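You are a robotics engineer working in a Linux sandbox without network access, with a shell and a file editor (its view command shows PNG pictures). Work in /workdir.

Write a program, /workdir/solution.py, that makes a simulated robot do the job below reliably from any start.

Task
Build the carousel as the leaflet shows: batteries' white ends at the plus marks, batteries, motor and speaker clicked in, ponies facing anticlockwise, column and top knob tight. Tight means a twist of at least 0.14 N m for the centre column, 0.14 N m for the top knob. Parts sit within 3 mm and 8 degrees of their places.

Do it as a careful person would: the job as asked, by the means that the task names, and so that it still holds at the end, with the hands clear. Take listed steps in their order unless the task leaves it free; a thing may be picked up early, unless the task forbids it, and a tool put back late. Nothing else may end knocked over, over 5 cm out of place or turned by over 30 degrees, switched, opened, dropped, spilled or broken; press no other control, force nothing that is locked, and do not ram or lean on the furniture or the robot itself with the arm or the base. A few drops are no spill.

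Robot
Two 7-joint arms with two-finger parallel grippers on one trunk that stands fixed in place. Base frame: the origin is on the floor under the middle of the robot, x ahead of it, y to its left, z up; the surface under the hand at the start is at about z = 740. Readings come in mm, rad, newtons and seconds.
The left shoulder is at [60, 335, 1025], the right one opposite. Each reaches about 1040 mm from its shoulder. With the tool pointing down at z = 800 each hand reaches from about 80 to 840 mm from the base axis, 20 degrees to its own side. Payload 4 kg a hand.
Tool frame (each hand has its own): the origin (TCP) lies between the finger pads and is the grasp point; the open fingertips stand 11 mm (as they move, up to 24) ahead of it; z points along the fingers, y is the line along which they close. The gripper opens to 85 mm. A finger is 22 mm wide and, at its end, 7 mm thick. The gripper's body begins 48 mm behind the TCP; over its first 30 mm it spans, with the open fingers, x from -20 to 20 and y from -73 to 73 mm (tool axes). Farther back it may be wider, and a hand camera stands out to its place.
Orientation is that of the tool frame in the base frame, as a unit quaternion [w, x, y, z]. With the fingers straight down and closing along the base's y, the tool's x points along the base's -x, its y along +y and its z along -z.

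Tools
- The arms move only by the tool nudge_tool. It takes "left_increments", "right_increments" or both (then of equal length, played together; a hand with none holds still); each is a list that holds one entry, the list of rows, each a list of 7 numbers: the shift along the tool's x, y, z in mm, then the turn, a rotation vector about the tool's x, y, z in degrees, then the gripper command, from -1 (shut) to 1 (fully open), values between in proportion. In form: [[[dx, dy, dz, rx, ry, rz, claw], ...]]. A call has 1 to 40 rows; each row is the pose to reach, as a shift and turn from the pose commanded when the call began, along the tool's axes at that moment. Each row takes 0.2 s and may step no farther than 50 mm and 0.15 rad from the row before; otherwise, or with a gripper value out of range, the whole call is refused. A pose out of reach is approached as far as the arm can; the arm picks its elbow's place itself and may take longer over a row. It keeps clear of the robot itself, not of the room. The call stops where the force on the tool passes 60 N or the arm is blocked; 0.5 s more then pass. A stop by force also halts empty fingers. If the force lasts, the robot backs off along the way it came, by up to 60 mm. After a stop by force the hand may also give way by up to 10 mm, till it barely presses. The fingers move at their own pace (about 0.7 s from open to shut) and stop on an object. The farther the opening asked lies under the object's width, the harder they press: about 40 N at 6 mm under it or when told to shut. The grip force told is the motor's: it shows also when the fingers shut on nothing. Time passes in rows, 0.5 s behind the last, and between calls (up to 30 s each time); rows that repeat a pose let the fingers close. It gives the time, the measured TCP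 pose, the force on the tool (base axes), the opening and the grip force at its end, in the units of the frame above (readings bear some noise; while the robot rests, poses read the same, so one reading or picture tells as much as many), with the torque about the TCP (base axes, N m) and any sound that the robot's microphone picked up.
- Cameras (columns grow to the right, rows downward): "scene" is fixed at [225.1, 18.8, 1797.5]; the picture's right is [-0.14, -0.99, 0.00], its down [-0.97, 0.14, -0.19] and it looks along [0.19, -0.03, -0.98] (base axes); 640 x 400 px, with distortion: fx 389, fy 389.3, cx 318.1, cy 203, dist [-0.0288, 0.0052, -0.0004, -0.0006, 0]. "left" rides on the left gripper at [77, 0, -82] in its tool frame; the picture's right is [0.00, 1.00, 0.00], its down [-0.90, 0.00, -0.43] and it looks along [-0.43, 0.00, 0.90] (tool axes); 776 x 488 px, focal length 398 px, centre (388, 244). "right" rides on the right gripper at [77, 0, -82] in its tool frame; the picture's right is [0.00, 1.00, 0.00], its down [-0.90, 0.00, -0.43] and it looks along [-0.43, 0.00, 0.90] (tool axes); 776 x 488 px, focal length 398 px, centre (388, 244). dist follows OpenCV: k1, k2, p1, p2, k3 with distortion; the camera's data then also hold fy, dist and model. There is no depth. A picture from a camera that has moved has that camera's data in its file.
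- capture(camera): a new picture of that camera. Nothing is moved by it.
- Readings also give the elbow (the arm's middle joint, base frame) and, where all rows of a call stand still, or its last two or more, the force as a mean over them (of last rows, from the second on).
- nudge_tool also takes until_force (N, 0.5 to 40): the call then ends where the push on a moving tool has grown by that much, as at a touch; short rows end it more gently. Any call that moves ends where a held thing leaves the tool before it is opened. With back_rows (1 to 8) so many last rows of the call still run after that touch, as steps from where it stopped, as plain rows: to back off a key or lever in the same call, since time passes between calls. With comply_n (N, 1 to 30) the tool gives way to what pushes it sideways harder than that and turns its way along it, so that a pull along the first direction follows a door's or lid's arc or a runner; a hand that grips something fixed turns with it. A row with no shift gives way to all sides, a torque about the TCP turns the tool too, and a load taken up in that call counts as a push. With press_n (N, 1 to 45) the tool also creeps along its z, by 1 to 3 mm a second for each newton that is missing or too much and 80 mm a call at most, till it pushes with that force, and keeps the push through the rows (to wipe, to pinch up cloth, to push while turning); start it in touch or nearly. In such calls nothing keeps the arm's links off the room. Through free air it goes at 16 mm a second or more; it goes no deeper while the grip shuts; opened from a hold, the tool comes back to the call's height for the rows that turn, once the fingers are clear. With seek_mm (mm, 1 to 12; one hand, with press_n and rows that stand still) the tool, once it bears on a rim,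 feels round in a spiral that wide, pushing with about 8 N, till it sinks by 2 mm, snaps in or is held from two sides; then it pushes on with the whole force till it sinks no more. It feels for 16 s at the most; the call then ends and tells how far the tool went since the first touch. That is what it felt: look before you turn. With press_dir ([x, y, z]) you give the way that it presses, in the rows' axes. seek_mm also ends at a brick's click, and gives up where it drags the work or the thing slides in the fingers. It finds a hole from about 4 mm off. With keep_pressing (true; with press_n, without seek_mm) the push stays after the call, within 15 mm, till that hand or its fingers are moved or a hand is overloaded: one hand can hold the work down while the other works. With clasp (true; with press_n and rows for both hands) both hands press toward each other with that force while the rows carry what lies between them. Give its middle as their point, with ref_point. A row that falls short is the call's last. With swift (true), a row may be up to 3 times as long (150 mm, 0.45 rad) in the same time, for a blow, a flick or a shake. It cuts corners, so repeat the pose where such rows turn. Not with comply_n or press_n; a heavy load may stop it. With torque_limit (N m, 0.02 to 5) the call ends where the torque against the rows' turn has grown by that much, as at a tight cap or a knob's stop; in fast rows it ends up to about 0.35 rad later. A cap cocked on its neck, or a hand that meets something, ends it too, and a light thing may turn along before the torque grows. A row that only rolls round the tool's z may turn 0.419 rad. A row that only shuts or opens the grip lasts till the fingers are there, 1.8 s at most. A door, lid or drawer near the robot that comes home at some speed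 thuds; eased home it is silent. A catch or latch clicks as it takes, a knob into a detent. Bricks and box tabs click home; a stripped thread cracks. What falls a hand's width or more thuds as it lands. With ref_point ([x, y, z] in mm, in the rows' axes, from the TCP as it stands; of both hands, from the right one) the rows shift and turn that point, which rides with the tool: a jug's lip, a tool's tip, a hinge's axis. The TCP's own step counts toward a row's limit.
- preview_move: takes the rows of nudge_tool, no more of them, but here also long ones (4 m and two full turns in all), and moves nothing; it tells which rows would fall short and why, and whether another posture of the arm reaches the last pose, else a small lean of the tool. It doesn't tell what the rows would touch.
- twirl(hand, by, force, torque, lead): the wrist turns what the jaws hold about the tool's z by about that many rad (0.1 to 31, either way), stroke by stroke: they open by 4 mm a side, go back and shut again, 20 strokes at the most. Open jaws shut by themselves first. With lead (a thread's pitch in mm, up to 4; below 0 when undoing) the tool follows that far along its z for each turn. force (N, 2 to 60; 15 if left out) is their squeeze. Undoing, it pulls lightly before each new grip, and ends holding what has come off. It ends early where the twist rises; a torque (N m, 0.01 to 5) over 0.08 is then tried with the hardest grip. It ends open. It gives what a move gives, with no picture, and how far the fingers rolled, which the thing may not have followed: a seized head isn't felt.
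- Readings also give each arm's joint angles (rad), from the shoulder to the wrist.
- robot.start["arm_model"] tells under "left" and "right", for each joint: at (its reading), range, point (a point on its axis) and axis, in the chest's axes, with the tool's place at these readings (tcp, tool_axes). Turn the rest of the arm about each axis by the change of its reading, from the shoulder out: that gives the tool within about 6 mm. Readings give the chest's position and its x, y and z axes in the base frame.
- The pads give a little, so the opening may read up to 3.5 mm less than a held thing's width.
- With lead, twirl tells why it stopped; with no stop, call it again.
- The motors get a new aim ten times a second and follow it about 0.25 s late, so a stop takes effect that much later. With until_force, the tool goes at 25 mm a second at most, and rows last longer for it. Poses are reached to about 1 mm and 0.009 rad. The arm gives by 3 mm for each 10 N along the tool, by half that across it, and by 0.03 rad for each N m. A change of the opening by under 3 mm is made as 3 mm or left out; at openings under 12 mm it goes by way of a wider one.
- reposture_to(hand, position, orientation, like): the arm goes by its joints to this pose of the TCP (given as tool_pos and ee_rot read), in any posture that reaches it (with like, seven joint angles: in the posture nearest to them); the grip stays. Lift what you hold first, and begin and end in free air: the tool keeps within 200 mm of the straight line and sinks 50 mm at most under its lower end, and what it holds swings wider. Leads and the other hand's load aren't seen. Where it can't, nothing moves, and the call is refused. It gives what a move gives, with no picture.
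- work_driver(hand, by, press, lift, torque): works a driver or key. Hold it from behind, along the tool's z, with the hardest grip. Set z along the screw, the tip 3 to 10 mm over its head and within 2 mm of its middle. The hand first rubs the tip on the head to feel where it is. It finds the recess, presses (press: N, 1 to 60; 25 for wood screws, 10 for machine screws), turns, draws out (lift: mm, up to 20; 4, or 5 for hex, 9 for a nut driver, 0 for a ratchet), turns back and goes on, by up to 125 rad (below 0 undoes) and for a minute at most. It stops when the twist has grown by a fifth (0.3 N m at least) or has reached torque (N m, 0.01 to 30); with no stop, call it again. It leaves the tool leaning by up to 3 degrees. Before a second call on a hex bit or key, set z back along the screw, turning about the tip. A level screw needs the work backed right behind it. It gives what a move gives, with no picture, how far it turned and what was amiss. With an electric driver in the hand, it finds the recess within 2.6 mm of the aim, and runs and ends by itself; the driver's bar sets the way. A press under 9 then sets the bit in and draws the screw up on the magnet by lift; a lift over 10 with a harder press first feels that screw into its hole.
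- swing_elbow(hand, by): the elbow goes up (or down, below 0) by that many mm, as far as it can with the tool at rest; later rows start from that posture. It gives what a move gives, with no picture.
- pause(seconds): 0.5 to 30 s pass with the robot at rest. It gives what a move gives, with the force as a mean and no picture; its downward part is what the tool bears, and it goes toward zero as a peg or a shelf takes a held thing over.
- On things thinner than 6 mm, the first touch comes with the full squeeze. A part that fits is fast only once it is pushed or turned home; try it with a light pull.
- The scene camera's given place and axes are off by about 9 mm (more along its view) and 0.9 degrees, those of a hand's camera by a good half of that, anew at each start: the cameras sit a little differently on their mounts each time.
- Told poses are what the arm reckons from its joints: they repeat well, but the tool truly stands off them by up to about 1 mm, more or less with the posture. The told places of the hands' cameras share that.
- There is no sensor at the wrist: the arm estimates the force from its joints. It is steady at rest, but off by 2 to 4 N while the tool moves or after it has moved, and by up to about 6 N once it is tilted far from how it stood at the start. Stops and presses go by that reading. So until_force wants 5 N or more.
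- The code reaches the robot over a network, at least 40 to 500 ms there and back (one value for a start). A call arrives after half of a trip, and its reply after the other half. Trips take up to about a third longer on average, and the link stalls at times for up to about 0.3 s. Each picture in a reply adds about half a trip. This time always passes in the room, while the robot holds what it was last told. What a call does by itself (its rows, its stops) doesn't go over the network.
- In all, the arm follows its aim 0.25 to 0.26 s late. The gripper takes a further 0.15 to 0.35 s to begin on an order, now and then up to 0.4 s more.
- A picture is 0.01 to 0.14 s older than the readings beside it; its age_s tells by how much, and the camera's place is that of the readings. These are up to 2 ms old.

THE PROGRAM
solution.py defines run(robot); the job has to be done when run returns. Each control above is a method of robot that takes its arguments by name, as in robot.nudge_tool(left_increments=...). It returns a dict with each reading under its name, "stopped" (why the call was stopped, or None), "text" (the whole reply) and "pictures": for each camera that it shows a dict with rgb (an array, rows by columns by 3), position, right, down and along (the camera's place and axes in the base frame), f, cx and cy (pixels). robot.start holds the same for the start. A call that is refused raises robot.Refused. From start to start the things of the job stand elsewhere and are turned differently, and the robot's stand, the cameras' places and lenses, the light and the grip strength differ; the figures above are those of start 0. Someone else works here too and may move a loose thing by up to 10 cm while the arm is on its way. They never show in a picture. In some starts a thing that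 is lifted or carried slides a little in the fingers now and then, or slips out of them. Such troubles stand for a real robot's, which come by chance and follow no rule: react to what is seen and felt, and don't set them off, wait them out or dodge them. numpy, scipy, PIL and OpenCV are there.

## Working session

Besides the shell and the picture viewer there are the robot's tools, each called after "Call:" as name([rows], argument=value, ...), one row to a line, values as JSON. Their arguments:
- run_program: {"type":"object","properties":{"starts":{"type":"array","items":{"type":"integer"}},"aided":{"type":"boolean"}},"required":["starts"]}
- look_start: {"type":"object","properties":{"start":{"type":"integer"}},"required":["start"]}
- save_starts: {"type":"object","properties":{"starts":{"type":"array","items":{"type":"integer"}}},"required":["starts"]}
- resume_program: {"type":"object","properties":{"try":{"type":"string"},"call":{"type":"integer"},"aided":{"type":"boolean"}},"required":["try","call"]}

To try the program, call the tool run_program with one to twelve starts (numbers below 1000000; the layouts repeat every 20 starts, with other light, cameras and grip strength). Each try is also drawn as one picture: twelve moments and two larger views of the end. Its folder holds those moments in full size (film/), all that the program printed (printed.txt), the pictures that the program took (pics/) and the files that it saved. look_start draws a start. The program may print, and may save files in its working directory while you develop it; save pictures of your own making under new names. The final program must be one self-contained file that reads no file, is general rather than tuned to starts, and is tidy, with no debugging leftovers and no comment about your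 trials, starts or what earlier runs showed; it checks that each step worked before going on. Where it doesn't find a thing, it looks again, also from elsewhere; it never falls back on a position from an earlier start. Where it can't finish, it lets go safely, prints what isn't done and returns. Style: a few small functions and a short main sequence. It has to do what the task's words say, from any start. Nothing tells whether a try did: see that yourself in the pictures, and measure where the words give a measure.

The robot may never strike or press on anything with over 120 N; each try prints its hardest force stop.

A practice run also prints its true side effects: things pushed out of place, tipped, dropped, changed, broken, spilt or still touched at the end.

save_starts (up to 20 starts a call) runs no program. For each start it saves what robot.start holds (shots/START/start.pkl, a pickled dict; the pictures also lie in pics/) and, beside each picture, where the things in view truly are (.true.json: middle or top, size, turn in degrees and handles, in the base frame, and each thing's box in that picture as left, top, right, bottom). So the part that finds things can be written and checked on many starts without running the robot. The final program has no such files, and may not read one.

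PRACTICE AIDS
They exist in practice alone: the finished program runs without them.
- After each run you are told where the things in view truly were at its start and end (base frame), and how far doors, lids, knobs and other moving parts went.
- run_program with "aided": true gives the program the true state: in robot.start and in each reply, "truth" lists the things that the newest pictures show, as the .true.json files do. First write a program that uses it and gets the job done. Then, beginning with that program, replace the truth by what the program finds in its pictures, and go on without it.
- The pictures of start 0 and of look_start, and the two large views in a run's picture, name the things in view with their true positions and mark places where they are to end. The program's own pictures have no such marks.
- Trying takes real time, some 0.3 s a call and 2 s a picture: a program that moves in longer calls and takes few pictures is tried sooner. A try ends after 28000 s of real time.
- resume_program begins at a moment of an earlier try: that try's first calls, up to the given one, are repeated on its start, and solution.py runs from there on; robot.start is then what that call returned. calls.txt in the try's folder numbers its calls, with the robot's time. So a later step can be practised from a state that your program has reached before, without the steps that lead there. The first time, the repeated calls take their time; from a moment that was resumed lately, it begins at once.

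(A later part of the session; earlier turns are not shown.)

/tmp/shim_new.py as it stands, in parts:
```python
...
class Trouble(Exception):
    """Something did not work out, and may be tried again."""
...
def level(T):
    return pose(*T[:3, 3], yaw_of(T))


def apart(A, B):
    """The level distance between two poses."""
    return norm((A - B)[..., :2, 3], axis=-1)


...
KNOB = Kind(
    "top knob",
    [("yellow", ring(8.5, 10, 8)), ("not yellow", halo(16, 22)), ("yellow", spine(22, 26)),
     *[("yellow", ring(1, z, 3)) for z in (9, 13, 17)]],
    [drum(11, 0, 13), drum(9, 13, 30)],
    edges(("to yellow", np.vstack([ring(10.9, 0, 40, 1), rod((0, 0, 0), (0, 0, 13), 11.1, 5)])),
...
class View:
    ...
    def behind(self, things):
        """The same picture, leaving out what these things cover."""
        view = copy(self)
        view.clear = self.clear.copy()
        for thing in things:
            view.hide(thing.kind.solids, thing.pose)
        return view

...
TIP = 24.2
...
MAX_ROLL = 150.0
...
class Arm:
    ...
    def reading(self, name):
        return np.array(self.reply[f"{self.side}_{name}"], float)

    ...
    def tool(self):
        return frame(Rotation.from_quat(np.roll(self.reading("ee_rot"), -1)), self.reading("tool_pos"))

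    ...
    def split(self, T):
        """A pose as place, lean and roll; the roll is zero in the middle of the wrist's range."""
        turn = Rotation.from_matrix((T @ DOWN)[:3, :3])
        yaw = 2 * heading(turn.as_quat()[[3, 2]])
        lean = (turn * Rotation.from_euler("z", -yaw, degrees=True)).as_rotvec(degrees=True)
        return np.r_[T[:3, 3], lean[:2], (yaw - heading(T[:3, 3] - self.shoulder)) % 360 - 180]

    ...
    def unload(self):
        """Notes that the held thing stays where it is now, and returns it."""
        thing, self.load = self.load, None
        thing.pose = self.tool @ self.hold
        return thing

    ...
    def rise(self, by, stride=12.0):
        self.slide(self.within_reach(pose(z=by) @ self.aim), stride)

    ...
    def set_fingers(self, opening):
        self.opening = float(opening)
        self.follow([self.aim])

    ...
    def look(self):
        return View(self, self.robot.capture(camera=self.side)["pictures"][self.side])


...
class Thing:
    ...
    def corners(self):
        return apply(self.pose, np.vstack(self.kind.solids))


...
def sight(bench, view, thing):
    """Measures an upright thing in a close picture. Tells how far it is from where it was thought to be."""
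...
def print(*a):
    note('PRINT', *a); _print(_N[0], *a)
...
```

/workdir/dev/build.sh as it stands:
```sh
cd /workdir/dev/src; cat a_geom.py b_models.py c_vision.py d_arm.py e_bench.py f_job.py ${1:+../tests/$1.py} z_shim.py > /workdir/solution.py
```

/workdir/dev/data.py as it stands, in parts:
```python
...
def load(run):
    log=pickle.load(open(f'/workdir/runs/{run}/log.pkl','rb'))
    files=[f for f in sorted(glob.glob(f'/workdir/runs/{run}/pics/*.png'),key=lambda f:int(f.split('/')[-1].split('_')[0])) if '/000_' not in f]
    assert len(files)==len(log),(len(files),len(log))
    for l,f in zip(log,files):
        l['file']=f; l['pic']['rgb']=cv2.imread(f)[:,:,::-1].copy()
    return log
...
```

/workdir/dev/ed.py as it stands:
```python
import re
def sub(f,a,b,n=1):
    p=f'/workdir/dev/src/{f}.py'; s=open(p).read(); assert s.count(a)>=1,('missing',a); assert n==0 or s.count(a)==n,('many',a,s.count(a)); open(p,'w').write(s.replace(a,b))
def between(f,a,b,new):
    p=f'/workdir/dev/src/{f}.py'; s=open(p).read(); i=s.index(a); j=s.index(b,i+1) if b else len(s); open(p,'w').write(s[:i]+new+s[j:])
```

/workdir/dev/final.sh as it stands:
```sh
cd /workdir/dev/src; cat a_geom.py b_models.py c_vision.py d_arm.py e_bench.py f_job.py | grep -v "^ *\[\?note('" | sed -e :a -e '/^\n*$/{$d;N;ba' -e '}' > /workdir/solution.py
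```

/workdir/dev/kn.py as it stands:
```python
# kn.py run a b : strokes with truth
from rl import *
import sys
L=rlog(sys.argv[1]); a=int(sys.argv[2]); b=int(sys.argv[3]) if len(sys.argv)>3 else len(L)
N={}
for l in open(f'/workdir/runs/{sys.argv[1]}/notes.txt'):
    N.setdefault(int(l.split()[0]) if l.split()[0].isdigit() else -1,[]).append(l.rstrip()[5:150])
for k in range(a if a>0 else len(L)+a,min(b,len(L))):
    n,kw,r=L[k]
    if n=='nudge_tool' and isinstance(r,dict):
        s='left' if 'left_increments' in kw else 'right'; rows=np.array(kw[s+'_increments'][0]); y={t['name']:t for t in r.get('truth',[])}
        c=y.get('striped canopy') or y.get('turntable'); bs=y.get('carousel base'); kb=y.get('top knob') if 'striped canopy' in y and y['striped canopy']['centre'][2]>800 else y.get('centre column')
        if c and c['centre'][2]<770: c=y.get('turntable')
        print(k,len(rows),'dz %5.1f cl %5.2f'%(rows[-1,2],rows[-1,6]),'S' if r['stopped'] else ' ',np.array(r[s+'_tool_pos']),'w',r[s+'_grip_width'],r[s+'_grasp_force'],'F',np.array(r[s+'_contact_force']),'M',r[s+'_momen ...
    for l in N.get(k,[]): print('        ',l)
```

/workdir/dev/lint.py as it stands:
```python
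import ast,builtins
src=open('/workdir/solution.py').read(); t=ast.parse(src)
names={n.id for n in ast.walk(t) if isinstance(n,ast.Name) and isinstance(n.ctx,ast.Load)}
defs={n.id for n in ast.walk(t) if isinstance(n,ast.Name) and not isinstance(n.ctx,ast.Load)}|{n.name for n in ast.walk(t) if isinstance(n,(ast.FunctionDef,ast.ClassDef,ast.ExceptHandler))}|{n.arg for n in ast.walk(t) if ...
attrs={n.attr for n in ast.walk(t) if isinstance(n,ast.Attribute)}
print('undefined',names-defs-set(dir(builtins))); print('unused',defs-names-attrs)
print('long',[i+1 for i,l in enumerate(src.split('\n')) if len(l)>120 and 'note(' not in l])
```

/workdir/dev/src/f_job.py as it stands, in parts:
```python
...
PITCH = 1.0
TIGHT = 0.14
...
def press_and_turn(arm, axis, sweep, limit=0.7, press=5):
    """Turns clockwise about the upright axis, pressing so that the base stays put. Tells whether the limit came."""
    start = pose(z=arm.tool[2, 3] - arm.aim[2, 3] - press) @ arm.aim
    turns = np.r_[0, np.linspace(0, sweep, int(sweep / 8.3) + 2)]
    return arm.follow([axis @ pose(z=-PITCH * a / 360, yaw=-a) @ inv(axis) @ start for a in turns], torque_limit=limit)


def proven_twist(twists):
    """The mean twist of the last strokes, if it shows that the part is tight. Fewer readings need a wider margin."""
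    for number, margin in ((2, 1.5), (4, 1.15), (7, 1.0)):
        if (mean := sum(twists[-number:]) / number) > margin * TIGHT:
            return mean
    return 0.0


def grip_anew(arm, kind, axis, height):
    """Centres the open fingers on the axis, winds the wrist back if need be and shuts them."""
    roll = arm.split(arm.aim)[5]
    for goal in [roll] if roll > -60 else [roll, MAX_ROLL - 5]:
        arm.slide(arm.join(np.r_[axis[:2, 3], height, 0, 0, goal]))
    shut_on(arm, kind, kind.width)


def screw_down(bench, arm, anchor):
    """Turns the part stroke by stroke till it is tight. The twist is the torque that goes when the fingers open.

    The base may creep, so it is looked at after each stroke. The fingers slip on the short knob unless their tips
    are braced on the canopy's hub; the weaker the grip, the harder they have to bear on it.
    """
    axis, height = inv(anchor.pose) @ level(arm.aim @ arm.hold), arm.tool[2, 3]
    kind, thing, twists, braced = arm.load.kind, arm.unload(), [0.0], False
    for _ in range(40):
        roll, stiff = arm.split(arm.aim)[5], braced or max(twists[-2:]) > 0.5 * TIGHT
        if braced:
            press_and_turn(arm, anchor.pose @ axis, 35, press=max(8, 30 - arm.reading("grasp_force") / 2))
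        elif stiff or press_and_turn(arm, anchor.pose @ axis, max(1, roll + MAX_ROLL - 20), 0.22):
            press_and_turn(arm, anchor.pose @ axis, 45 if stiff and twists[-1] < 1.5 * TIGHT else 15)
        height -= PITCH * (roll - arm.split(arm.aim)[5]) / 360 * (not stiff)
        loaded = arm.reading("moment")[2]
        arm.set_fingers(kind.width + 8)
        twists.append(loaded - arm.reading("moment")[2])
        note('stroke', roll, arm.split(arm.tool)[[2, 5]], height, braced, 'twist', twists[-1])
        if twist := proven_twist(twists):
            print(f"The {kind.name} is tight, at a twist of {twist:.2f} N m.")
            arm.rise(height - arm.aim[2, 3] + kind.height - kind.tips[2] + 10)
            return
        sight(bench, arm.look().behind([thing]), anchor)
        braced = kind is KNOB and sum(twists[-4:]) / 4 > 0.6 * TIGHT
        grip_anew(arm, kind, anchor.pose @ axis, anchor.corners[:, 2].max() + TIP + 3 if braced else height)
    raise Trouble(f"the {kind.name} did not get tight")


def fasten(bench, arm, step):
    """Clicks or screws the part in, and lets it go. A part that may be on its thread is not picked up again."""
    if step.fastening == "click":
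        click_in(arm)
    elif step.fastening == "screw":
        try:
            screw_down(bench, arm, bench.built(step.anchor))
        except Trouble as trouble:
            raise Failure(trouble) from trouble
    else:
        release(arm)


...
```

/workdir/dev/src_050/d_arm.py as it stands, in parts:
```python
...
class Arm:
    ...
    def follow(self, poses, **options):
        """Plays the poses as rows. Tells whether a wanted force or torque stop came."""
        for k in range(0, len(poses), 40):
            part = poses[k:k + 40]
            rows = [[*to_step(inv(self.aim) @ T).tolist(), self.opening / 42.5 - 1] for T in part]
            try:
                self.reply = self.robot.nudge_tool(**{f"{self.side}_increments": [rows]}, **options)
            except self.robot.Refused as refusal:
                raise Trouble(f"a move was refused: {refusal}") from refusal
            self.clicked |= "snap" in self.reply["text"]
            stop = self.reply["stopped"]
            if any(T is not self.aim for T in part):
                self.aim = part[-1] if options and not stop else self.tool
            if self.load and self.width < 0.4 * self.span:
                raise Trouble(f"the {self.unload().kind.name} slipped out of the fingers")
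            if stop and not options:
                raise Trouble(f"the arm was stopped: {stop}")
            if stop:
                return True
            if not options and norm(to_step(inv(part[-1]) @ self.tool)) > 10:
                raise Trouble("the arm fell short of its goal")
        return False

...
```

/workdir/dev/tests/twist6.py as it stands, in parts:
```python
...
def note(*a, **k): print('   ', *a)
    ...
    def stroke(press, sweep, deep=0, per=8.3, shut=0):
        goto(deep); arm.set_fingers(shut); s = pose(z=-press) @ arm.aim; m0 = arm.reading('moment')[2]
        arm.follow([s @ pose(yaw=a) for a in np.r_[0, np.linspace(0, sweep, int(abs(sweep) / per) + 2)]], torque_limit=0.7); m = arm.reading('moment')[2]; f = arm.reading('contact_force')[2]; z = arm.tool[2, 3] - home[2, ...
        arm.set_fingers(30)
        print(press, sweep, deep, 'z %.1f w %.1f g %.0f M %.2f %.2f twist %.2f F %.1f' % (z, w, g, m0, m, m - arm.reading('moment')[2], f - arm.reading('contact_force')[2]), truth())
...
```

```bash
cd /workdir/dev && for r in 217 213 216 201; do echo == $r; python kn.py 058_start$r 150 | grep -B1 -A1 " stroke" | grep -v '^--' | awk '/stroke/{s=$0; gsub(/ +/," ",s); printf "%s %s", p, s; next} /sight/{t=$0; gsub(/ +/," ",t); print t; next} /PRINT/{print ""; next} {i=index($0,"|"); p=$1" "substr($0,i)}' | cut -c1-190; done
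```

```text
== 217
168 | [556.0, 70.0] -180.0 310.0  stroke 5.67 [ 876.1 -129.7] 876.02 False twist 0.00 sight turntable 0.91 0.89 [ 0.28 -1.12 0. 0. 0. -0.03]
175 | [556.0, 70.0] -180.0 138.0  stroke 145.24 [875.8 -26.79] 875.54 False twist 0.02 sight turntable 0.80 0.84 [ 0.08 -0.46 0. 0. 0. 0.05]
181 | [556.0, 70.0] -180.0 102.0  stroke -26.69 [875.6 -62.87] 875.44 False twist 0.01 sight turntable 0.86 0.84 [ 0.19 -0.41 0. 0. 0. -0.01]
187 | [561.0, 68.0] 174.0 193.0  stroke 145.18 [ 874.2 -130.17] 874.68 False twist -0.01 sight turntable 0.84 0.86 [ 0.57 -4.12 0. 0. 0. -6.8 ]
193 | [561.0, 68.0] 174.0 278.0  stroke 145.43 [ 874.1 -130.25] 873.91 False twist 0.01 sight turntable 0.86 0.83 [ 0.17 -0.59 0. 0. 0. -0.01]
200 | [561.0, 68.0] 174.0 252.0  stroke 144.80 [873.9 119.32] 873.84 False twist 0.02 sight turntable 0.96 0.85 [0.08 0.07 0. 0. 0. 0.04]
205 | [562.0, 68.0] 174.0 4.0  stroke 119.41 [ 872.8 -130.18] 873.15 False twist 0.00 sight turntable 0.90 0.84 [ 0.74 -0.51 0. 0. 0. -0.15]
212 | [562.0, 68.0] 174.0 319.0  stroke 144.82 [873.8 99.87] 873.03 False twist 0.01 sight turntable 0.93 0.88 [-0.26 0.21 0. 0. 0. 0.02]
217 | [564.0, 68.0] 170.0 94.0  stroke 99.86 [ 872.4 -129.61] 872.39 False twist 0.05 sight turntable 0.89 0.79 [ 1.26 -2.41 0. 0. 0. -4.06]
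224 | [564.0, 68.0] 172.0 70.0  stroke 145.35 [872.1 115.8] 872.30 False twist 0.25 sight turntable 0.95 0.88 [-0.4 0.03 0. 0. 0. 1.89]
229 | [564.0, 68.0] 172.0 66.0  stroke 115.74 [872. 100.8] 872.30 False twist 0.28
388 | [566.0, 68.0] 172.0 None  stroke -40.78 [ 932.9 -129.97] 932.95 False twist 0.02 sight canopy 0.53 0.69 [-0.23 -0.94 0. 0. 0. -0.14]
394 | [567.0, 68.0] 172.0 None  stroke 144.95 [ 931.5 -129.91] 932.19 False twist 0.00 sight canopy 0.53 0.74 [-0.13 -1.12 0. 0. 0. -0.24]
400 | [568.0, 67.0] 172.0 None  stroke 145.20 [ 930.8 -129.9] 931.42 False twist -0.01 sight canopy 0.53 0.66 [ 0.13 -1.43 0. 0. 0. -0.4 ]
406 | [570.0, 67.0] 171.0 None  stroke 144.89 [ 931. -130.1] 930.66 False twist 0.04 sight canopy 0.53 0.65 [ 0.47 -1.47 0. 0. 0. -0.24]
412 | [571.0, 68.0] 171.0 None  stroke 145.19 [ 929.5 -129.81] 929.90 False twist 0.01 sight canopy 0.53 0.68 [ 0.29 -1.03 0. 0. 0. -0.35]
418 | [572.0, 68.0] 170.0 None  stroke 145.19 [ 929.9 -129.73] 929.13 False twist -0.02 sight canopy 0.54 0.73 [ 0.39 -1.05 0. 0. 0. -0.4 ]
424 | [573.0, 68.0] 170.0 None  stroke 145.08 [ 928.4 -130.31] 928.37 False twist -0.01 sight canopy 0.55 0.68 [ 0.44 -1.16 0. 0. 0. -0.28]
430 | [575.0, 69.0] 169.0 None  stroke 145.39 [ 927.4 -130.3] 927.60 False twist 0.01 sight canopy 0.55 0.60 [ 1.17 -1.19 0. 0. 0. -0.87]
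437 | [577.0, 70.0] 168.0 None  stroke 145.25 [927.1 -33.25] 927.11 False twist 0.13 sight canopy 0.19 0.75 [ 2.29 -2.45 0. 0. 0. -1.32]
442 | [580.0, 72.0] 166.0 None  stroke -33.37 [922.8 -78.37] 927.11 False twist 0.19 sight canopy 0.44 0.64 [ 2.33 -1.91 0. 0. 0. -3.6 ]
448 | [582.0, 74.0] 163.0 None  stroke 145.26 [921.7 100.39] 927.11 False twist 0.20 sight canopy 0.26 0.78 [ 2.67 -0.94 0. 0. 0. -3.09]
== 213
211 | [538.0, 144.0] 81.0 206.0  stroke 5.43 [ 875.1 -129.73] 875.32 False twist -0.02 sight turntable 0.85 0.89 [-0.22 -0.18 0. 0. 0. 0.04]
217 | [538.0, 143.0] 81.0 290.0  stroke 145.15 [ 874. -130.46] 874.56 False twist 0.01 sight turntable 0.84 0.90 [-0.39 -0.25 0. 0. 0. -0.03]
224 | [538.0, 143.0] 81.0 168.0  stroke 144.85 [873.7 22.64] 874.22 False twist -0.02 sight turntable 0.89 0.90 [ 0.36 -0.56 0. 0. 0. -0.04]
229 | [539.0, 143.0] 80.0 16.0  stroke 22.79 [ 874.2 -129.97] 873.80 False twist -0.01 sight turntable 0.82 0.88 [-0.42 -0.16 0. 0. 0. -0.42]
235 | [539.0, 143.0] 80.0 102.0  stroke 144.83 [ 873.6 -130.04] 873.03 False twist 0.02 sight turntable 0.82 0.89 [-0.21 -0.21 0. 0. 0. -0.21]
241 | [539.0, 142.0] 80.0 187.0  stroke 144.87 [ 872.9 -130.01] 872.27 False twist 0.03 sight turntable 0.84 0.90 [-0.31 -0.2 0. 0. 0. -0.25]
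248 | [539.0, 142.0] 80.0 155.0  stroke 144.97 [873.3 112.88] 872.18 False twist 0.00 sight turntable 0.92 0.94 [ 0.61 -0.14 0. 0. 0. 0.09]
254 | [543.0, 140.0] 74.0 319.0  stroke 112.88 [871.6 -89.63] 871.62 False twist 0.34 sight turntable 0.68 0.84 [-2.18 -4.37 0. 0. 0. -6.07]
260 | [544.0, 138.0] 61.0 317.0  stroke 145.24 [871.5 130.43] 871.62 False twist 0.19
435 | [545.0, 137.0] 61.0 None  stroke -1.49 [ 932.2 -129.4] 932.34 False twist 0.01 sight canopy 0.55 0.88 [-0.42 -0.45 0. 0. 0. -0.04]
442 | [545.0, 136.0] 61.0 None  stroke 145.03 [ 932.7 -129.29] 931.58 False twist 0.02 sight canopy 0.54 0.86 [-0.03 -0.19 0. 0. 0. -0.13]
449 | [545.0, 136.0] 61.0 None  stroke 144.87 [ 930.6 -109.96] 930.87 False twist 0.03 sight canopy 0.53 0.83 [-0.47 -0.62 0. 0. 0. -0.23]
455 | [545.0, 135.0] 61.0 None  stroke 144.72 [ 929.9 -129.83] 930.11 False twist 0.00 sight canopy 0.55 0.87 [-0.15 -0.55 0. 0. 0. -0.22]
461 | [545.0, 135.0] 60.0 None  stroke 144.97 [ 929.2 -129.93] 929.35 False twist 0.02 sight canopy 0.54 0.85 [-0.48 -0.39 0. 0. 0. -0.16]
467 | [545.0, 134.0] 60.0 None  stroke 144.85 [ 928.8 -130.16] 928.58 False twist 0.01 sight canopy 0.54 0.88 [-0.05 -0.77 0. 0. 0. -0.16]
474 | [546.0, 133.0] 60.0 None  stroke 144.99 [929.1 13.66] 928.22 False twist 0.02 sight canopy 0.54 0.90 [ 0.84 -0.39 0. 0. 0. -0.42]
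479 | [546.0, 133.0] 60.0 None  stroke 13.19 [ 928.1 -130.13] 927.82 False twist 0.02 sight canopy 0.54 0.90 [-0.28 -0.43 0. 0. 0. 0.04]
485 | [546.0, 133.0] 60.0 None  stroke 145.28 [ 926.8 -130.17] 927.05 False twist 0.01 sight canopy 0.54 0.87 [ 0.01 -0.45 0. 0. 0. -0.23]
492 | [547.0, 133.0] 60.0 None  stroke 145.09 [927.3 -6.03] 926.63 False twist 0.22 sight canopy 0.55 0.90 [ 0.89 -0.75 0. 0. 0. -0.48]
497 | [548.0, 132.0] 59.0 None  stroke -6.48 [926.4 -21.27] 926.63 False twist 0.31
== 216
166 | [587.0, 92.0] -106.0 220.0  stroke 3.84 [ 875.5 -129.84] 875.53 False twist 0.00 sight turntable 0.88 0.87 [-0.44 0.03 0. 0. 0. -0.13]
172 | [586.0, 90.0] -107.0 306.0  stroke 145.18 [ 874.3 -129.79] 874.76 False twist -0.01 sight turntable 0.89 0.85 [-0.53 -1.38 0. 0. 0. -0.84]
178 | [586.0, 90.0] -107.0 31.0  stroke 144.82 [ 874.9 -129.98] 874.00 False twist 0.01 sight turntable 0.88 0.86 [-0.21 0.01 0. 0. 0. -0.03]
184 | [585.0, 90.0] -107.0 117.0  stroke 144.89 [ 873. -129.98] 873.24 False twist 0.01 sight turntable 0.86 0.86 [-1.1 -0.17 0. 0. 0. 0.24]
190 | [585.0, 89.0] -107.0 202.0  stroke 145.34 [ 872. -130.3] 872.47 False twist 0.00 sight turntable 0.84 0.88 [-0.56 -0.64 0. 0. 0. 0.02]
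197 | [585.0, 89.0] -107.0 343.0  stroke 145.10 [871.2 -73.13] 871.86 False twist 0.19 sight turntable 0.68 0.87 [-0.05 -0.28 0. 0. 0. -0.16]
203 | [586.0, 87.0] -111.0 337.0  stroke 145.22 [868. 100.04] 871.86 False twist 0.27
368 | [586.0, 88.0] -111.0 None  stroke -1.59 [ 931.6 -129.86] 931.84 False twist 0.02 sight canopy 0.56 0.81 [-0.13 0.29 0. 0. 0. -0.14]
374 | [586.0, 87.0] -111.0 None  stroke 144.99 [ 930.8 -129.76] 931.08 False twist 0.03 sight canopy 0.54 0.86 [ 0.07 0.13 0. 0. 0. -0.08]
381 | [586.0, 87.0] -111.0 None  stroke 145.01 [930.7 -5.88] 930.66 False twist 0.02 sight canopy 0.58 0.80 [-0.07 -0.82 0. 0. 0. 0.05]
386 | [586.0, 87.0] -111.0 None  stroke -5.84 [ 930.1 -130.11] 930.32 False twist 0.05 sight canopy 0.55 0.79 [-0.35 0.22 0. 0. 0. -0.06]
392 | [586.0, 86.0] -111.0 None  stroke 144.56 [ 929.6 -129.69] 929.55 False twist 0.01 sight canopy 0.55 0.77 [-0.22 -0.44 0. 0. 0. -0.04]
398 | [586.0, 86.0] -112.0 None  stroke 144.91 [ 928.1 -130.01] 928.79 False twist 0.00 sight canopy 0.54 0.84 [-0.42 -0.44 0. 0. 0. -0.12]
404 | [586.0, 85.0] -112.0 None  stroke 144.87 [ 928.1 -129.99] 928.03 False twist 0.03 sight canopy 0.56 0.81 [-0.31 -0.33 0. 0. 0. -0.03]
410 | [586.0, 85.0] -112.0 None  stroke 145.16 [ 926.8 -129.97] 927.26 False twist 0.06 sight canopy 0.56 0.74 [-0.48 -0.39 0. 0. 0. -0.02]
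416 | [585.0, 84.0] -112.0 None  stroke 144.69 [ 926.2 -129.94] 926.50 False twist 0.00 sight canopy 0.55 0.74 [-0.52 -0.52 0. 0. 0. -0.01]
423 | [585.0, 84.0] -112.0 None  stroke 144.98 [926.5 37.82] 926.20 False twist 0.01 sight canopy 0.54 0.77 [ 0.38 -0.39 0. 0. 0. 0.06]
429 | [585.0, 84.0] -112.0 None  stroke 37.98 [924.4 -21.59] 926.03 False twist 0.12 sight canopy 0.53 0.73 [-0.28 -0.28 0. 0. 0. -0.86]
434 | [585.0, 84.0] -112.0 None  stroke -22.08 [921.3 -66.89] 926.03 False twist 0.15 sight canopy 0.54 0.71 [-0.57 -0.27 0. 0. 0. -0.86]
440 | [587.0, 81.0] -115.0 None  stroke 145.07 [920.5 99.97] 926.03 False twist 0.02 sight canopy 0.53 0.70 [ 0.68 -2.48 0. 0. 0. -3.33]
445 | [587.0, 80.0] -116.0 None  stroke 100.17 [921.2 54.78] 926.03 False twist 0.15 sight canopy 0.55 0.72 [-0.69 -0.76 0. 0. 0. -1.78]
== 201
193 | [625.0, 20.0] -85.0 111.0  stroke 1.82 [ 875.3 -130.2] 875.53 False twist 0.02 sight turntable 0.86 0.89 [ 0.28 0.12 0. 0. 0. -0.04]
200 | [625.0, 20.0] -85.0 60.0  stroke 145.08 [875.7 94.3] 875.39 False twist 0.00 sight turntable 0.90 0.91 [ 0.09 -0.07 0. 0. 0. -0.04]
205 | [625.0, 20.0] -85.0 197.0  stroke 94.30 [ 874.9 -129.77] 874.77 False twist 0.01 sight turntable 0.83 0.90 [-0.12 0.15 0. 0. 0. 0.01]
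211 | [625.0, 20.0] -85.0 282.0  stroke 145.07 [ 873.9 -129.92] 874.01 False twist 0.02 sight turntable 0.88 0.90 [ 0.11 0.04 0. 0. 0. -0.03]
217 | [625.0, 20.0] -85.0 7.0  stroke 145.13 [ 872.2 -130.2] 873.24 False twist -0.01 sight turntable 0.85 0.89 [-0.23 0.3 0. 0. 0. -0.03]
223 | [625.0, 20.0] -85.0 92.0  stroke 144.91 [ 872.1 -129.6] 872.48 False twist 0.01 sight turntable 0.84 0.89 [ 0.14 0.17 0. 0. 0. -0.03]
230 | [625.0, 20.0] -86.0 287.0  stroke 144.72 [871.5 -21.13] 872.02 False twist 0.01 sight turntable 0.73 0.86 [-0.28 -0.41 0. 0. 0. -0.34]
236 | [625.0, 22.0] -87.0 224.0  stroke -21.13 [871. -94.94] 871.81 False twist 0.30 sight turntable 0.66 0.88 [ 1.05 1.7 0. 0. 0. -1.75]
242 | [625.0, 22.0] -87.0 225.0  stroke 144.69 [871. 130.31] 871.81 False twist 0.21
507 | [626.0, 22.0] -87.0 None  stroke -0.60 [ 932.6 -129.96] 932.74 False twist 0.00 sight canopy 0.55 0.90 [0.05 0.15 0. 0. 0. 0.14]
513 | [625.0, 21.0] -87.0 None  stroke 145.22 [ 932.4 -129.87] 931.98 False twist 0.02 sight canopy 0.55 0.88 [-0.58 0.13 0. 0. 0. 0.07]
519 | [625.0, 21.0] -87.0 None  stroke 145.31 [ 930.5 -129.81] 931.21 False twist 0.00 sight canopy 0.54 0.89 [-0.84 -0.39 0. 0. 0. -0.1 ]
525 | [625.0, 20.0] -87.0 None  stroke 144.97 [ 930.8 -129.98] 930.45 False twist -0.03 sight canopy 0.54 0.88 [-0.5 0.2 0. 0. 0. -0.08]
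531 | [624.0, 20.0] -87.0 None  stroke 144.86 [ 929.1 -129.98] 929.68 False twist -0.02 sight canopy 0.53 0.88 [-0.61 0.07 0. 0. 0. 0.02]
537 | [624.0, 19.0] -87.0 None  stroke 145.02 [ 929.5 -129.93] 928.92 False twist 0.03 sight canopy 0.54 0.87 [-0.52 -0.3 0. 0. 0. -0.06]
544 | [624.0, 19.0] -87.0 None  stroke 144.87 [929.1 104.59] 928.81 False twist 0.01 sight canopy 0.56 0.84 [-0.18 -0.11 0. 0. 0. 0.04]
550 | [623.0, 18.0] -87.0 None  stroke 104.68 [929. 13.65] 928.56 False twist -0.03 sight canopy 0.57 0.88 [-1.46 0.66 0. 0. 0. -0.05]
556 | [623.0, 18.0] -87.0 None  stroke 13.74 [927.7 -44. ] 928.40 False twist 0.00 sight canopy 0.57 0.72 [-0.01 -0.54 0. 0. 0. 0.03]
561 | [623.0, 18.0] -87.0 None  stroke -44.29 [ 927.9 -129.59] 928.16 False twist 0.01 sight canopy 0.54 0.87 [-0.35 0.38 0. 0. 0. 0.03]
567 | [623.0, 17.0] -87.0 None  stroke 145.20 [ 927.4 -130.2] 927.39 False twist -0.05 sight canopy 0.53 0.90 [-0.78 0.06 0. 0. 0. -0. ]
574 | [623.0, 17.0] -87.0 None  stroke 145.35 [926.5 119.13] 927.32 False twist 0.02 sight canopy 0.53 0.80 [ 0.26 -0.17 0. 0. 0. 0.01]
580 | [622.0, 16.0] -87.0 None  stroke 119.32 [926.2 -0.05] 926.99 False twist 0.12 sight canopy 0.55 0.82 [-0.98 0.45 0. 0. 0. -0.74]
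585 | [622.0, 16.0] -87.0 None  stroke -0.06 [925.2 -44.67] 926.99 False twist 0.11 sight canopy 0.55 0.81 [-0.09 -0.09 0. 0. 0. -0.46]
590 | [622.0, 14.0] -90.0 None  stroke -45.03 [922.2 -89.82] 926.99 False twist 0.18 sight canopy 0.54 0.89 [-1.84 -0.57 0. 0. 0. -2.55]
```

```bash
cd /workdir/dev && cat > /tmp/e2.py <<'EOF'
from ed import *
sub('d_arm','''            stop = self.reply["stopped"]
            if any(T is not self.aim for T in part):
''','''            stop, moving = self.reply["stopped"], any(T is not self.aim for T in part)
            if moving:
''')
sub('d_arm','''            if not options and norm(''','''            if moving and not options and norm(''')
between('f_job','def screw_down','def fasten','''def screw_down(bench, arm, anchor):
    """Turns the part stroke by stroke till it is tight. The twist is the torque that goes when the fingers open.

    The base may creep, so it is looked at after each stroke. The fingers slip on the short knob unless their tips
    are braced on the canopy's hub; the weaker the grip, the harder they have to bear on it.
    """
    axis, height, twists, braced = level(arm.aim @ arm.hold), arm.tool[2, 3], [0.0], False
    kind, thing, seat = arm.load.kind, arm.unload(), inv(anchor.pose) @ axis
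    for _ in range(40):
        roll, stiff = arm.split(arm.aim)[5], braced or max(twists[-2:]) > 0.5 * TIGHT
        if braced:
            press_and_turn(arm, axis, 35, press=max(8, 30 - arm.reading("grasp_force") / 2))
        elif stiff or press_and_turn(arm, axis, max(1, roll + MAX_ROLL - 20), 0.22):
            press_and_turn(arm, axis, 45 if stiff and twists[-1] < 1.5 * TIGHT else 15)
        height -= PITCH * (roll - arm.split(arm.aim)[5]) / 360 * (not stiff)
        loaded = arm.reading("moment")[2]
        arm.set_fingers(kind.width + 8)
        twists.append(loaded - arm.reading("moment")[2])
        note('stroke', roll, arm.split(arm.tool)[[2, 5]], height, braced, 'twist', twists[-1])
        if twist := proven_twist(twists):
            print(f"The {kind.name} is tight, at a twist of {twist:.2f} N m.")
            arm.rise(height - arm.aim[2, 3] + kind.height - kind.tips[2] + 10, 20)
            return
        sight(bench, arm.look().behind([thing]), anchor)
        if apart(axis, anchor.pose @ seat) > 3:
            axis = anchor.pose @ seat
        braced = kind is KNOB and sum(twists[-4:]) / 4 > 0.6 * TIGHT
        grip_anew(arm, kind, axis, anchor.corners[:, 2].max() + TIP + 3 if braced else height)
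    raise Trouble(f"the {kind.name} did not get tight")


''')
EOF
PYTHONPATH=. python /tmp/e2.py && sh final.sh && python lint.py && sh build.sh
```

```text
undefined set()
unused {'run', '_', '__init__'}
long []
```

Call:
run_program(starts=[216,201,220,222,223,224], aided=true)

```text
start 216: the program ran to its end; ended at 1004 s after 482 calls; force stops 0; side effects: none; picture: runs/059_start216/film.png
truly, at the start (base frame, mm): carousel base middle [588.0, 94.0, 768.0], turned -105.0 degrees; crown gear middle [381.0, -200.0, 748.0], turned 165.0 degrees; turntable middle [627.0, 325.0, 748.0], turned -34.0 degrees; pony middle [331.0, 269.0, 787.0], turned -87.0 degrees; pony middle [335.0, 203.0, 787.0], turned -87.0 degrees; pony middle [338.0, 137.0, 787.0], turned -87.0 degrees; pony middle [381.0, 271.0, 787.0], turned -87.0 degrees; pony middle [385.0, 205.0, 787.0], turned -87.0 degrees; pony middle [388.0, 139.0, 787.0], turned -87.0 degrees; striped canopy middle [600.0, -154.0, 760.0], turned -76.0 degrees; collar middle [468.0, -150.0, 744.0], turned 171.0 degrees; battery middle [501.0, -376.0, 747.0], turned 150.0 degrees; battery middle [391.0, -278.0, 747.0], turned 90.0 degrees; carousel motor middle [407.0, -32.0, 747.0], turned 101.0 degrees; speaker middle [443.0, 110.0, 746.0], turned 165.0 degrees; centre column middle [665.0, -296.0, 801.0], turned -95.0 degrees
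truly, at the end (base frame, mm): carousel base middle [586.0, 92.0, 768.0], turned -107.0 degrees; turntable middle [586.0, 91.0, 778.0], turned -47.0 degrees; striped canopy middle [586.0, 92.0, 872.0], turned -51.0 degrees; collar middle [586.0, 92.0, 896.0], turned 179.0 degrees; centre column middle [586.0, 92.0, 847.0], turned -72.0 degrees; top knob middle [586.0, 92.0, 915.0], turned -124.0 degrees; bridge plate middle [497.0, -595.0, 746.0], turned -93.0 degrees; green plug middle [527.0, 630.0, 747.0], turned -90.0 degrees; winch case middle [597.0, -590.0, 763.0], turned -88.0 degrees
219 The centre column is tight, at a twist of 0.20 N m.
477 The top knob is tight, at a twist of 0.16 N m.
481 The carousel is built.

start 201: the program ran to its end; ended at 1523 s after 534 calls; force stops 0; side effects: none; picture: runs/059_start201/film.png
truly, at the start (base frame, mm): carousel base middle [625.0, 18.0, 768.0], turned -85.0 degrees; crown gear middle [476.0, 26.0, 748.0], turned -24.0 degrees; turntable middle [667.0, 214.0, 748.0], turned 76.0 degrees; pony middle [403.0, 296.0, 787.0], turned -54.0 degrees; pony middle [441.0, 243.0, 787.0], turned -54.0 degrees; pony middle [480.0, 189.0, 787.0], turned -54.0 degrees; pony middle [443.0, 325.0, 787.0], turned -54.0 degrees; pony middle [482.0, 272.0, 787.0], turned -54.0 degrees; pony middle [521.0, 218.0, 787.0], turned -54.0 degrees; striped canopy middle [650.0, -198.0, 760.0], turned -99.0 degrees; collar middle [490.0, -68.0, 744.0], turned 60.0 degrees; battery middle [480.0, -345.0, 747.0], turned 27.0 degrees; battery middle [504.0, -263.0, 747.0], turned -17.0 degrees; carousel motor middle [482.0, 94.0, 747.0], turned -47.0 degrees; speaker middle [429.0, 93.0, 746.0],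 turned 80.0 degrees; centre column middle [668.0, -349.0, 801.0], turned -56.0 degrees
truly, at the end (base frame, mm): carousel base middle [626.0, 20.0, 768.0], turned -88.0 degrees; turntable middle [626.0, 19.0, 778.0], turned 31.0 degrees; pony middle [579.0, 45.0, 816.0], turned -117.0 degrees; pony middle [517.0, 10.0, 746.0], turned -139.0 degrees; pony middle [673.0, -6.0, 816.0], turned 61.0 degrees; pony middle [672.0, 48.0, 816.0], turned 122.0 degrees; pony middle [624.0, 73.0, 816.0], turned -177.0 degrees; pony middle [580.0, -9.0, 816.0], turned -57.0 degrees; striped canopy middle [650.0, -198.0, 760.0], turned -99.0 degrees; collar middle [490.0, -68.0, 744.0], turned 60.0 degrees; centre column middle [626.0, 20.0, 847.0], turned -45.0 degrees; top knob middle [427.0, -268.0, 755.0], turned 85.0 degrees; bridge plate middle [547.0, -645.0, 746.0], turned -93.0 degrees; green plug middle [577.0, 580.0, 747.0], turned -90.0 degrees; winch case middle [647.0, -640.0, 763.0], turned -88.0 degrees; pony stand middle [461.0, 257.0, 747.0], turned -54.0 degrees
234 The centre column is tight, at a twist of 0.21 N m.
334 Trouble: the pony slipped out of the fingers.
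361 Trouble: the fingers met something beside the pony.
385 Trouble: the fingers met something beside the pony.
409 Trouble: the fingers met something beside the pony.
433 Trouble: the fingers met something beside the pony.
457 Trouble: the fingers met something beside the pony.
483 Trouble: the fingers met something beside the pony.
507 Trouble: the fingers met something beside the pony.
531 Trouble: the fingers met something beside the pony.
531 Giving up, as 9 tries did not work. Not done: pony, canopy, collar, top knob.

start 220: the program ran to its end; ended at 1132 s after 453 calls; force stops 0; side effects: none; picture: runs/059_start220/film.png
truly, at the start (base frame, mm): carousel base middle [552.0, -60.0, 768.0], turned -90.0 degrees; crown gear middle [448.0, -318.0, 748.0], turned -99.0 degrees; turntable middle [569.0, 299.0, 748.0], turned 47.0 degrees; pony middle [342.0, 152.0, 787.0], turned -90.0 degrees; pony middle [342.0, 86.0, 787.0], turned -90.0 degrees; pony middle [341.0, 20.0, 787.0], turned -90.0 degrees; pony middle [392.0, 152.0, 787.0], turned -90.0 degrees; pony middle [392.0, 86.0, 787.0], turned -90.0 degrees; pony middle [391.0, 20.0, 787.0], turned -90.0 degrees; striped canopy middle [635.0, -257.0, 760.0], turned 4.0 degrees; collar middle [522.0, -263.0, 744.0], turned -144.0 degrees; battery middle [472.0, -379.0, 747.0], turned 91.0 degrees; battery middle [478.0, -187.0, 747.0], turned 169.0 degrees; carousel motor middle [396.0, -77.0, 747.0], turned -140.0 degrees; speaker middle [608.0, 78.0, 746.0], turned 71.0 degrees; centre column middle [655.0, -382.0, 801.0], turned -74.0 degrees
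truly, at the end (base frame, mm): carousel base middle [554.0, -61.0, 768.0], turned -96.0 degrees; turntable middle [554.0, -61.0, 778.0], turned 24.0 degrees; pony middle [510.0, -29.0, 816.0], turned -125.0 degrees; pony middle [505.0, -83.0, 816.0], turned -64.0 degrees; pony middle [598.0, -92.0, 816.0], turned 55.0 degrees; pony middle [559.0, -7.0, 816.0], turned 175.0 degrees; pony middle [549.0, -115.0, 816.0], turned -5.0 degrees; striped canopy middle [554.0, -61.0, 872.0], turned 23.0 degrees; collar middle [554.0, -61.0, 896.0], turned -93.0 degrees; centre column middle [554.0, -61.0, 847.0], turned -73.0 degrees; top knob middle [554.0, -61.0, 915.0], turned -158.0 degrees; green plug middle [527.0, 530.0, 747.0], turned -90.0 degrees; bridge plate middle [497.0, -695.0, 746.0], turned -93.0 degrees; winch case middle [597.0, -690.0, 763.0], turned -88.0 degrees
237 The centre column is tight, at a twist of 0.27 N m.
448 The top knob is tight, at a twist of 0.23 N m.
452 The carousel is built.

start 222: the program ran to its end; ended at 1446 s after 626 calls; force stops 0; side effects: none; picture: runs/059_start222/film.png
truly, at the start (base frame, mm): carousel base middle [614.0, -86.0, 768.0], turned -92.0 degrees; crown gear middle [482.0, -496.0, 748.0], turned 129.0 degrees; turntable middle [642.0, 117.0, 748.0], turned 18.0 degrees; pony middle [453.0, 282.0, 787.0], turned -88.0 degrees; pony middle [455.0, 216.0, 787.0], turned -88.0 degrees; pony middle [458.0, 150.0, 787.0], turned -88.0 degrees; pony middle [503.0, 284.0, 787.0], turned -88.0 degrees; pony middle [505.0, 218.0, 787.0], turned -88.0 degrees; pony middle [508.0, 152.0, 787.0], turned -88.0 degrees; striped canopy middle [652.0, -278.0, 760.0], turned 175.0 degrees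; collar middle [501.0, -415.0, 744.0], turned 83.0 degrees; battery middle [438.0, 69.0, 747.0], turned 85.0 degrees; battery middle [531.0, -287.0, 747.0], turned -13.0 degrees; carousel motor middle [385.0, -185.0, 747.0], turned 13.0 degrees; speaker middle [416.0, -98.0, 746.0], turned 41.0 degrees; centre column middle [539.0, -375.0, 801.0], turned -106.0 degrees
truly, at the end (base frame, mm): carousel base middle [612.0, -84.0, 768.0], turned -92.0 degrees; turntable middle [612.0, -84.0, 778.0], turned 27.0 degrees; pony middle [566.0, -55.0, 816.0], turned -122.0 degrees; pony middle [564.0, -109.0, 816.0], turned -61.0 degrees; pony middle [614.0, -30.0, 816.0], turned 179.0 degrees; pony middle [659.0, -59.0, 816.0], turned 117.0 degrees; striped canopy middle [611.0, -84.0, 872.0], turned -161.0 degrees; centre column middle [612.0, -84.0, 847.0], turned -100.0 degrees; top knob middle [612.0, -84.0, 915.0], turned 168.0 degrees; green plug middle [577.0, 530.0, 747.0], turned -90.0 degrees; bridge plate middle [547.0, -695.0, 746.0], turned -93.0 degrees; winch case middle [647.0, -690.0, 763.0], turned -88.0 degrees
49 Trouble: the battery slipped out of the fingers.
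151 Trouble: the crown gear slipped out of the fingers.
288 The centre column is tight, at a twist of 0.16 N m.
335 Trouble: the pony slipped out of the fingers.
449 Trouble: the collar slipped out of the fingers.
621 The top knob is tight, at a twist of 0.28 N m.
625 The carousel is built.

start 223: the program ran to its end; ended at 958 s after 430 calls; force stops 0; side effects: none; picture: runs/059_start223/film.png
truly, at the start (base frame, mm): carousel base middle [488.0, 45.0, 768.0], turned -86.0 degrees; crown gear middle [657.0, -129.0, 748.0], turned 3.0 degrees; turntable middle [533.0, 260.0, 748.0], turned -135.0 degrees; pony middle [312.0, 308.0, 787.0], turned -90.0 degrees; pony middle [312.0, 242.0, 787.0], turned -90.0 degrees; pony middle [312.0, 176.0, 787.0], turned -90.0 degrees; pony middle [362.0, 308.0, 787.0], turned -90.0 degrees; pony middle [362.0, 242.0, 787.0], turned -90.0 degrees; pony middle [362.0, 176.0, 787.0], turned -90.0 degrees; striped canopy middle [505.0, -136.0, 760.0], turned -178.0 degrees; collar middle [622.0, -265.0, 744.0], turned -153.0 degrees; battery middle [297.0, -232.0, 747.0], turned -57.0 degrees; battery middle [651.0, 53.0, 747.0], turned -112.0 degrees; carousel motor middle [334.0, -31.0, 747.0], turned 97.0 degrees; speaker middle [323.0, 34.0, 746.0], turned -152.0 degrees; centre column middle [494.0, -248.0, 801.0], turned -55.0 degrees
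truly, at the end (base frame, mm): carousel base middle [488.0, 45.0, 768.0], turned -89.0 degrees; turntable middle [488.0, 45.0, 778.0], turned -149.0 degrees; pony middle [441.0, 71.0, 816.0], turned -119.0 degrees; pony middle [489.0, -9.0, 816.0], turned 2.0 degrees; pony middle [487.0, 99.0, 816.0], turned -179.0 degrees; pony middle [441.0, 17.0, 816.0], turned -59.0 degrees; striped canopy middle [488.0, 45.0, 872.0], turned -151.0 degrees; centre column middle [488.0, 45.0, 847.0], turned -46.0 degrees; top knob middle [488.0, 45.0, 915.0], turned 180.0 degrees; bridge plate middle [447.0, -595.0, 746.0], turned -93.0 degrees; green plug middle [477.0, 630.0, 747.0], turned -90.0 degrees; winch case middle [547.0, -590.0, 763.0], turned -88.0 degrees; pony stand middle [337.0, 242.0, 747.0], turned -90.0 degrees
209 The centre column is tight, at a twist of 0.29 N m.
425 The top knob is tight, at a twist of 0.22 N m.
429 The carousel is built.

start 224: the program ran to its end; ended at 1506 s after 577 calls; force stops 0; side effects: none; picture: runs/059_start224/film.png
truly, at the start (base frame, mm): carousel base middle [587.0, 152.0, 768.0], turned -90.0 degrees; crown gear middle [420.0, -292.0, 748.0], turned 61.0 degrees; turntable middle [630.0, 425.0, 748.0], turned -141.0 degrees; pony middle [401.0, 461.0, 787.0], turned -112.0 degrees; pony middle [377.0, 399.0, 787.0], turned -112.0 degrees; pony middle [352.0, 338.0, 787.0], turned -112.0 degrees; pony middle [448.0, 442.0, 787.0], turned -112.0 degrees; pony middle [423.0, 381.0, 787.0], turned -112.0 degrees; pony middle [399.0, 320.0, 787.0], turned -112.0 degrees; striped canopy middle [615.0, -54.0, 760.0], turned 23.0 degrees; collar middle [360.0, 73.0, 744.0], turned 27.0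 degrees; battery middle [357.0, 189.0, 747.0], turned -147.0 degrees; battery middle [474.0, 15.0, 747.0], turned -161.0 degrees; carousel motor middle [442.0, -67.0, 747.0], turned -116.0 degrees; speaker middle [426.0, 156.0, 746.0], turned -140.0 degrees; centre column middle [459.0, -149.0, 801.0], turned -71.0 degrees
truly, at the end (base frame, mm): carousel base middle [609.0, 180.0, 768.0], turned -118.0 degrees; turntable middle [609.0, 180.0, 778.0], turned -179.0 degrees; pony middle [554.0, 179.0, 816.0], turned -89.0 degrees; striped canopy middle [609.0, 180.0, 872.0], turned 58.0 degrees; collar middle [608.0, 181.0, 896.0], turned 85.0 degrees; top knob middle [609.0, 180.0, 915.0], turned -95.0 degrees; bridge plate middle [497.0, -495.0, 746.0], turned -93.0 degrees; pony stand middle [400.0, 390.0, 747.0], turned -112.0 degrees; green plug middle [527.0, 730.0, 747.0], turned -90.0 degrees; winch case middle [597.0, -490.0, 763.0], turned -88.0 degrees
214 The centre column is tight, at a twist of 0.26 N m.
227 Trouble: the pony slipped out of the fingers.
396 Trouble: the pony slipped out of the fingers.
572 The top knob is tight, at a twist of 0.16 N m.
576 The carousel is built.
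```

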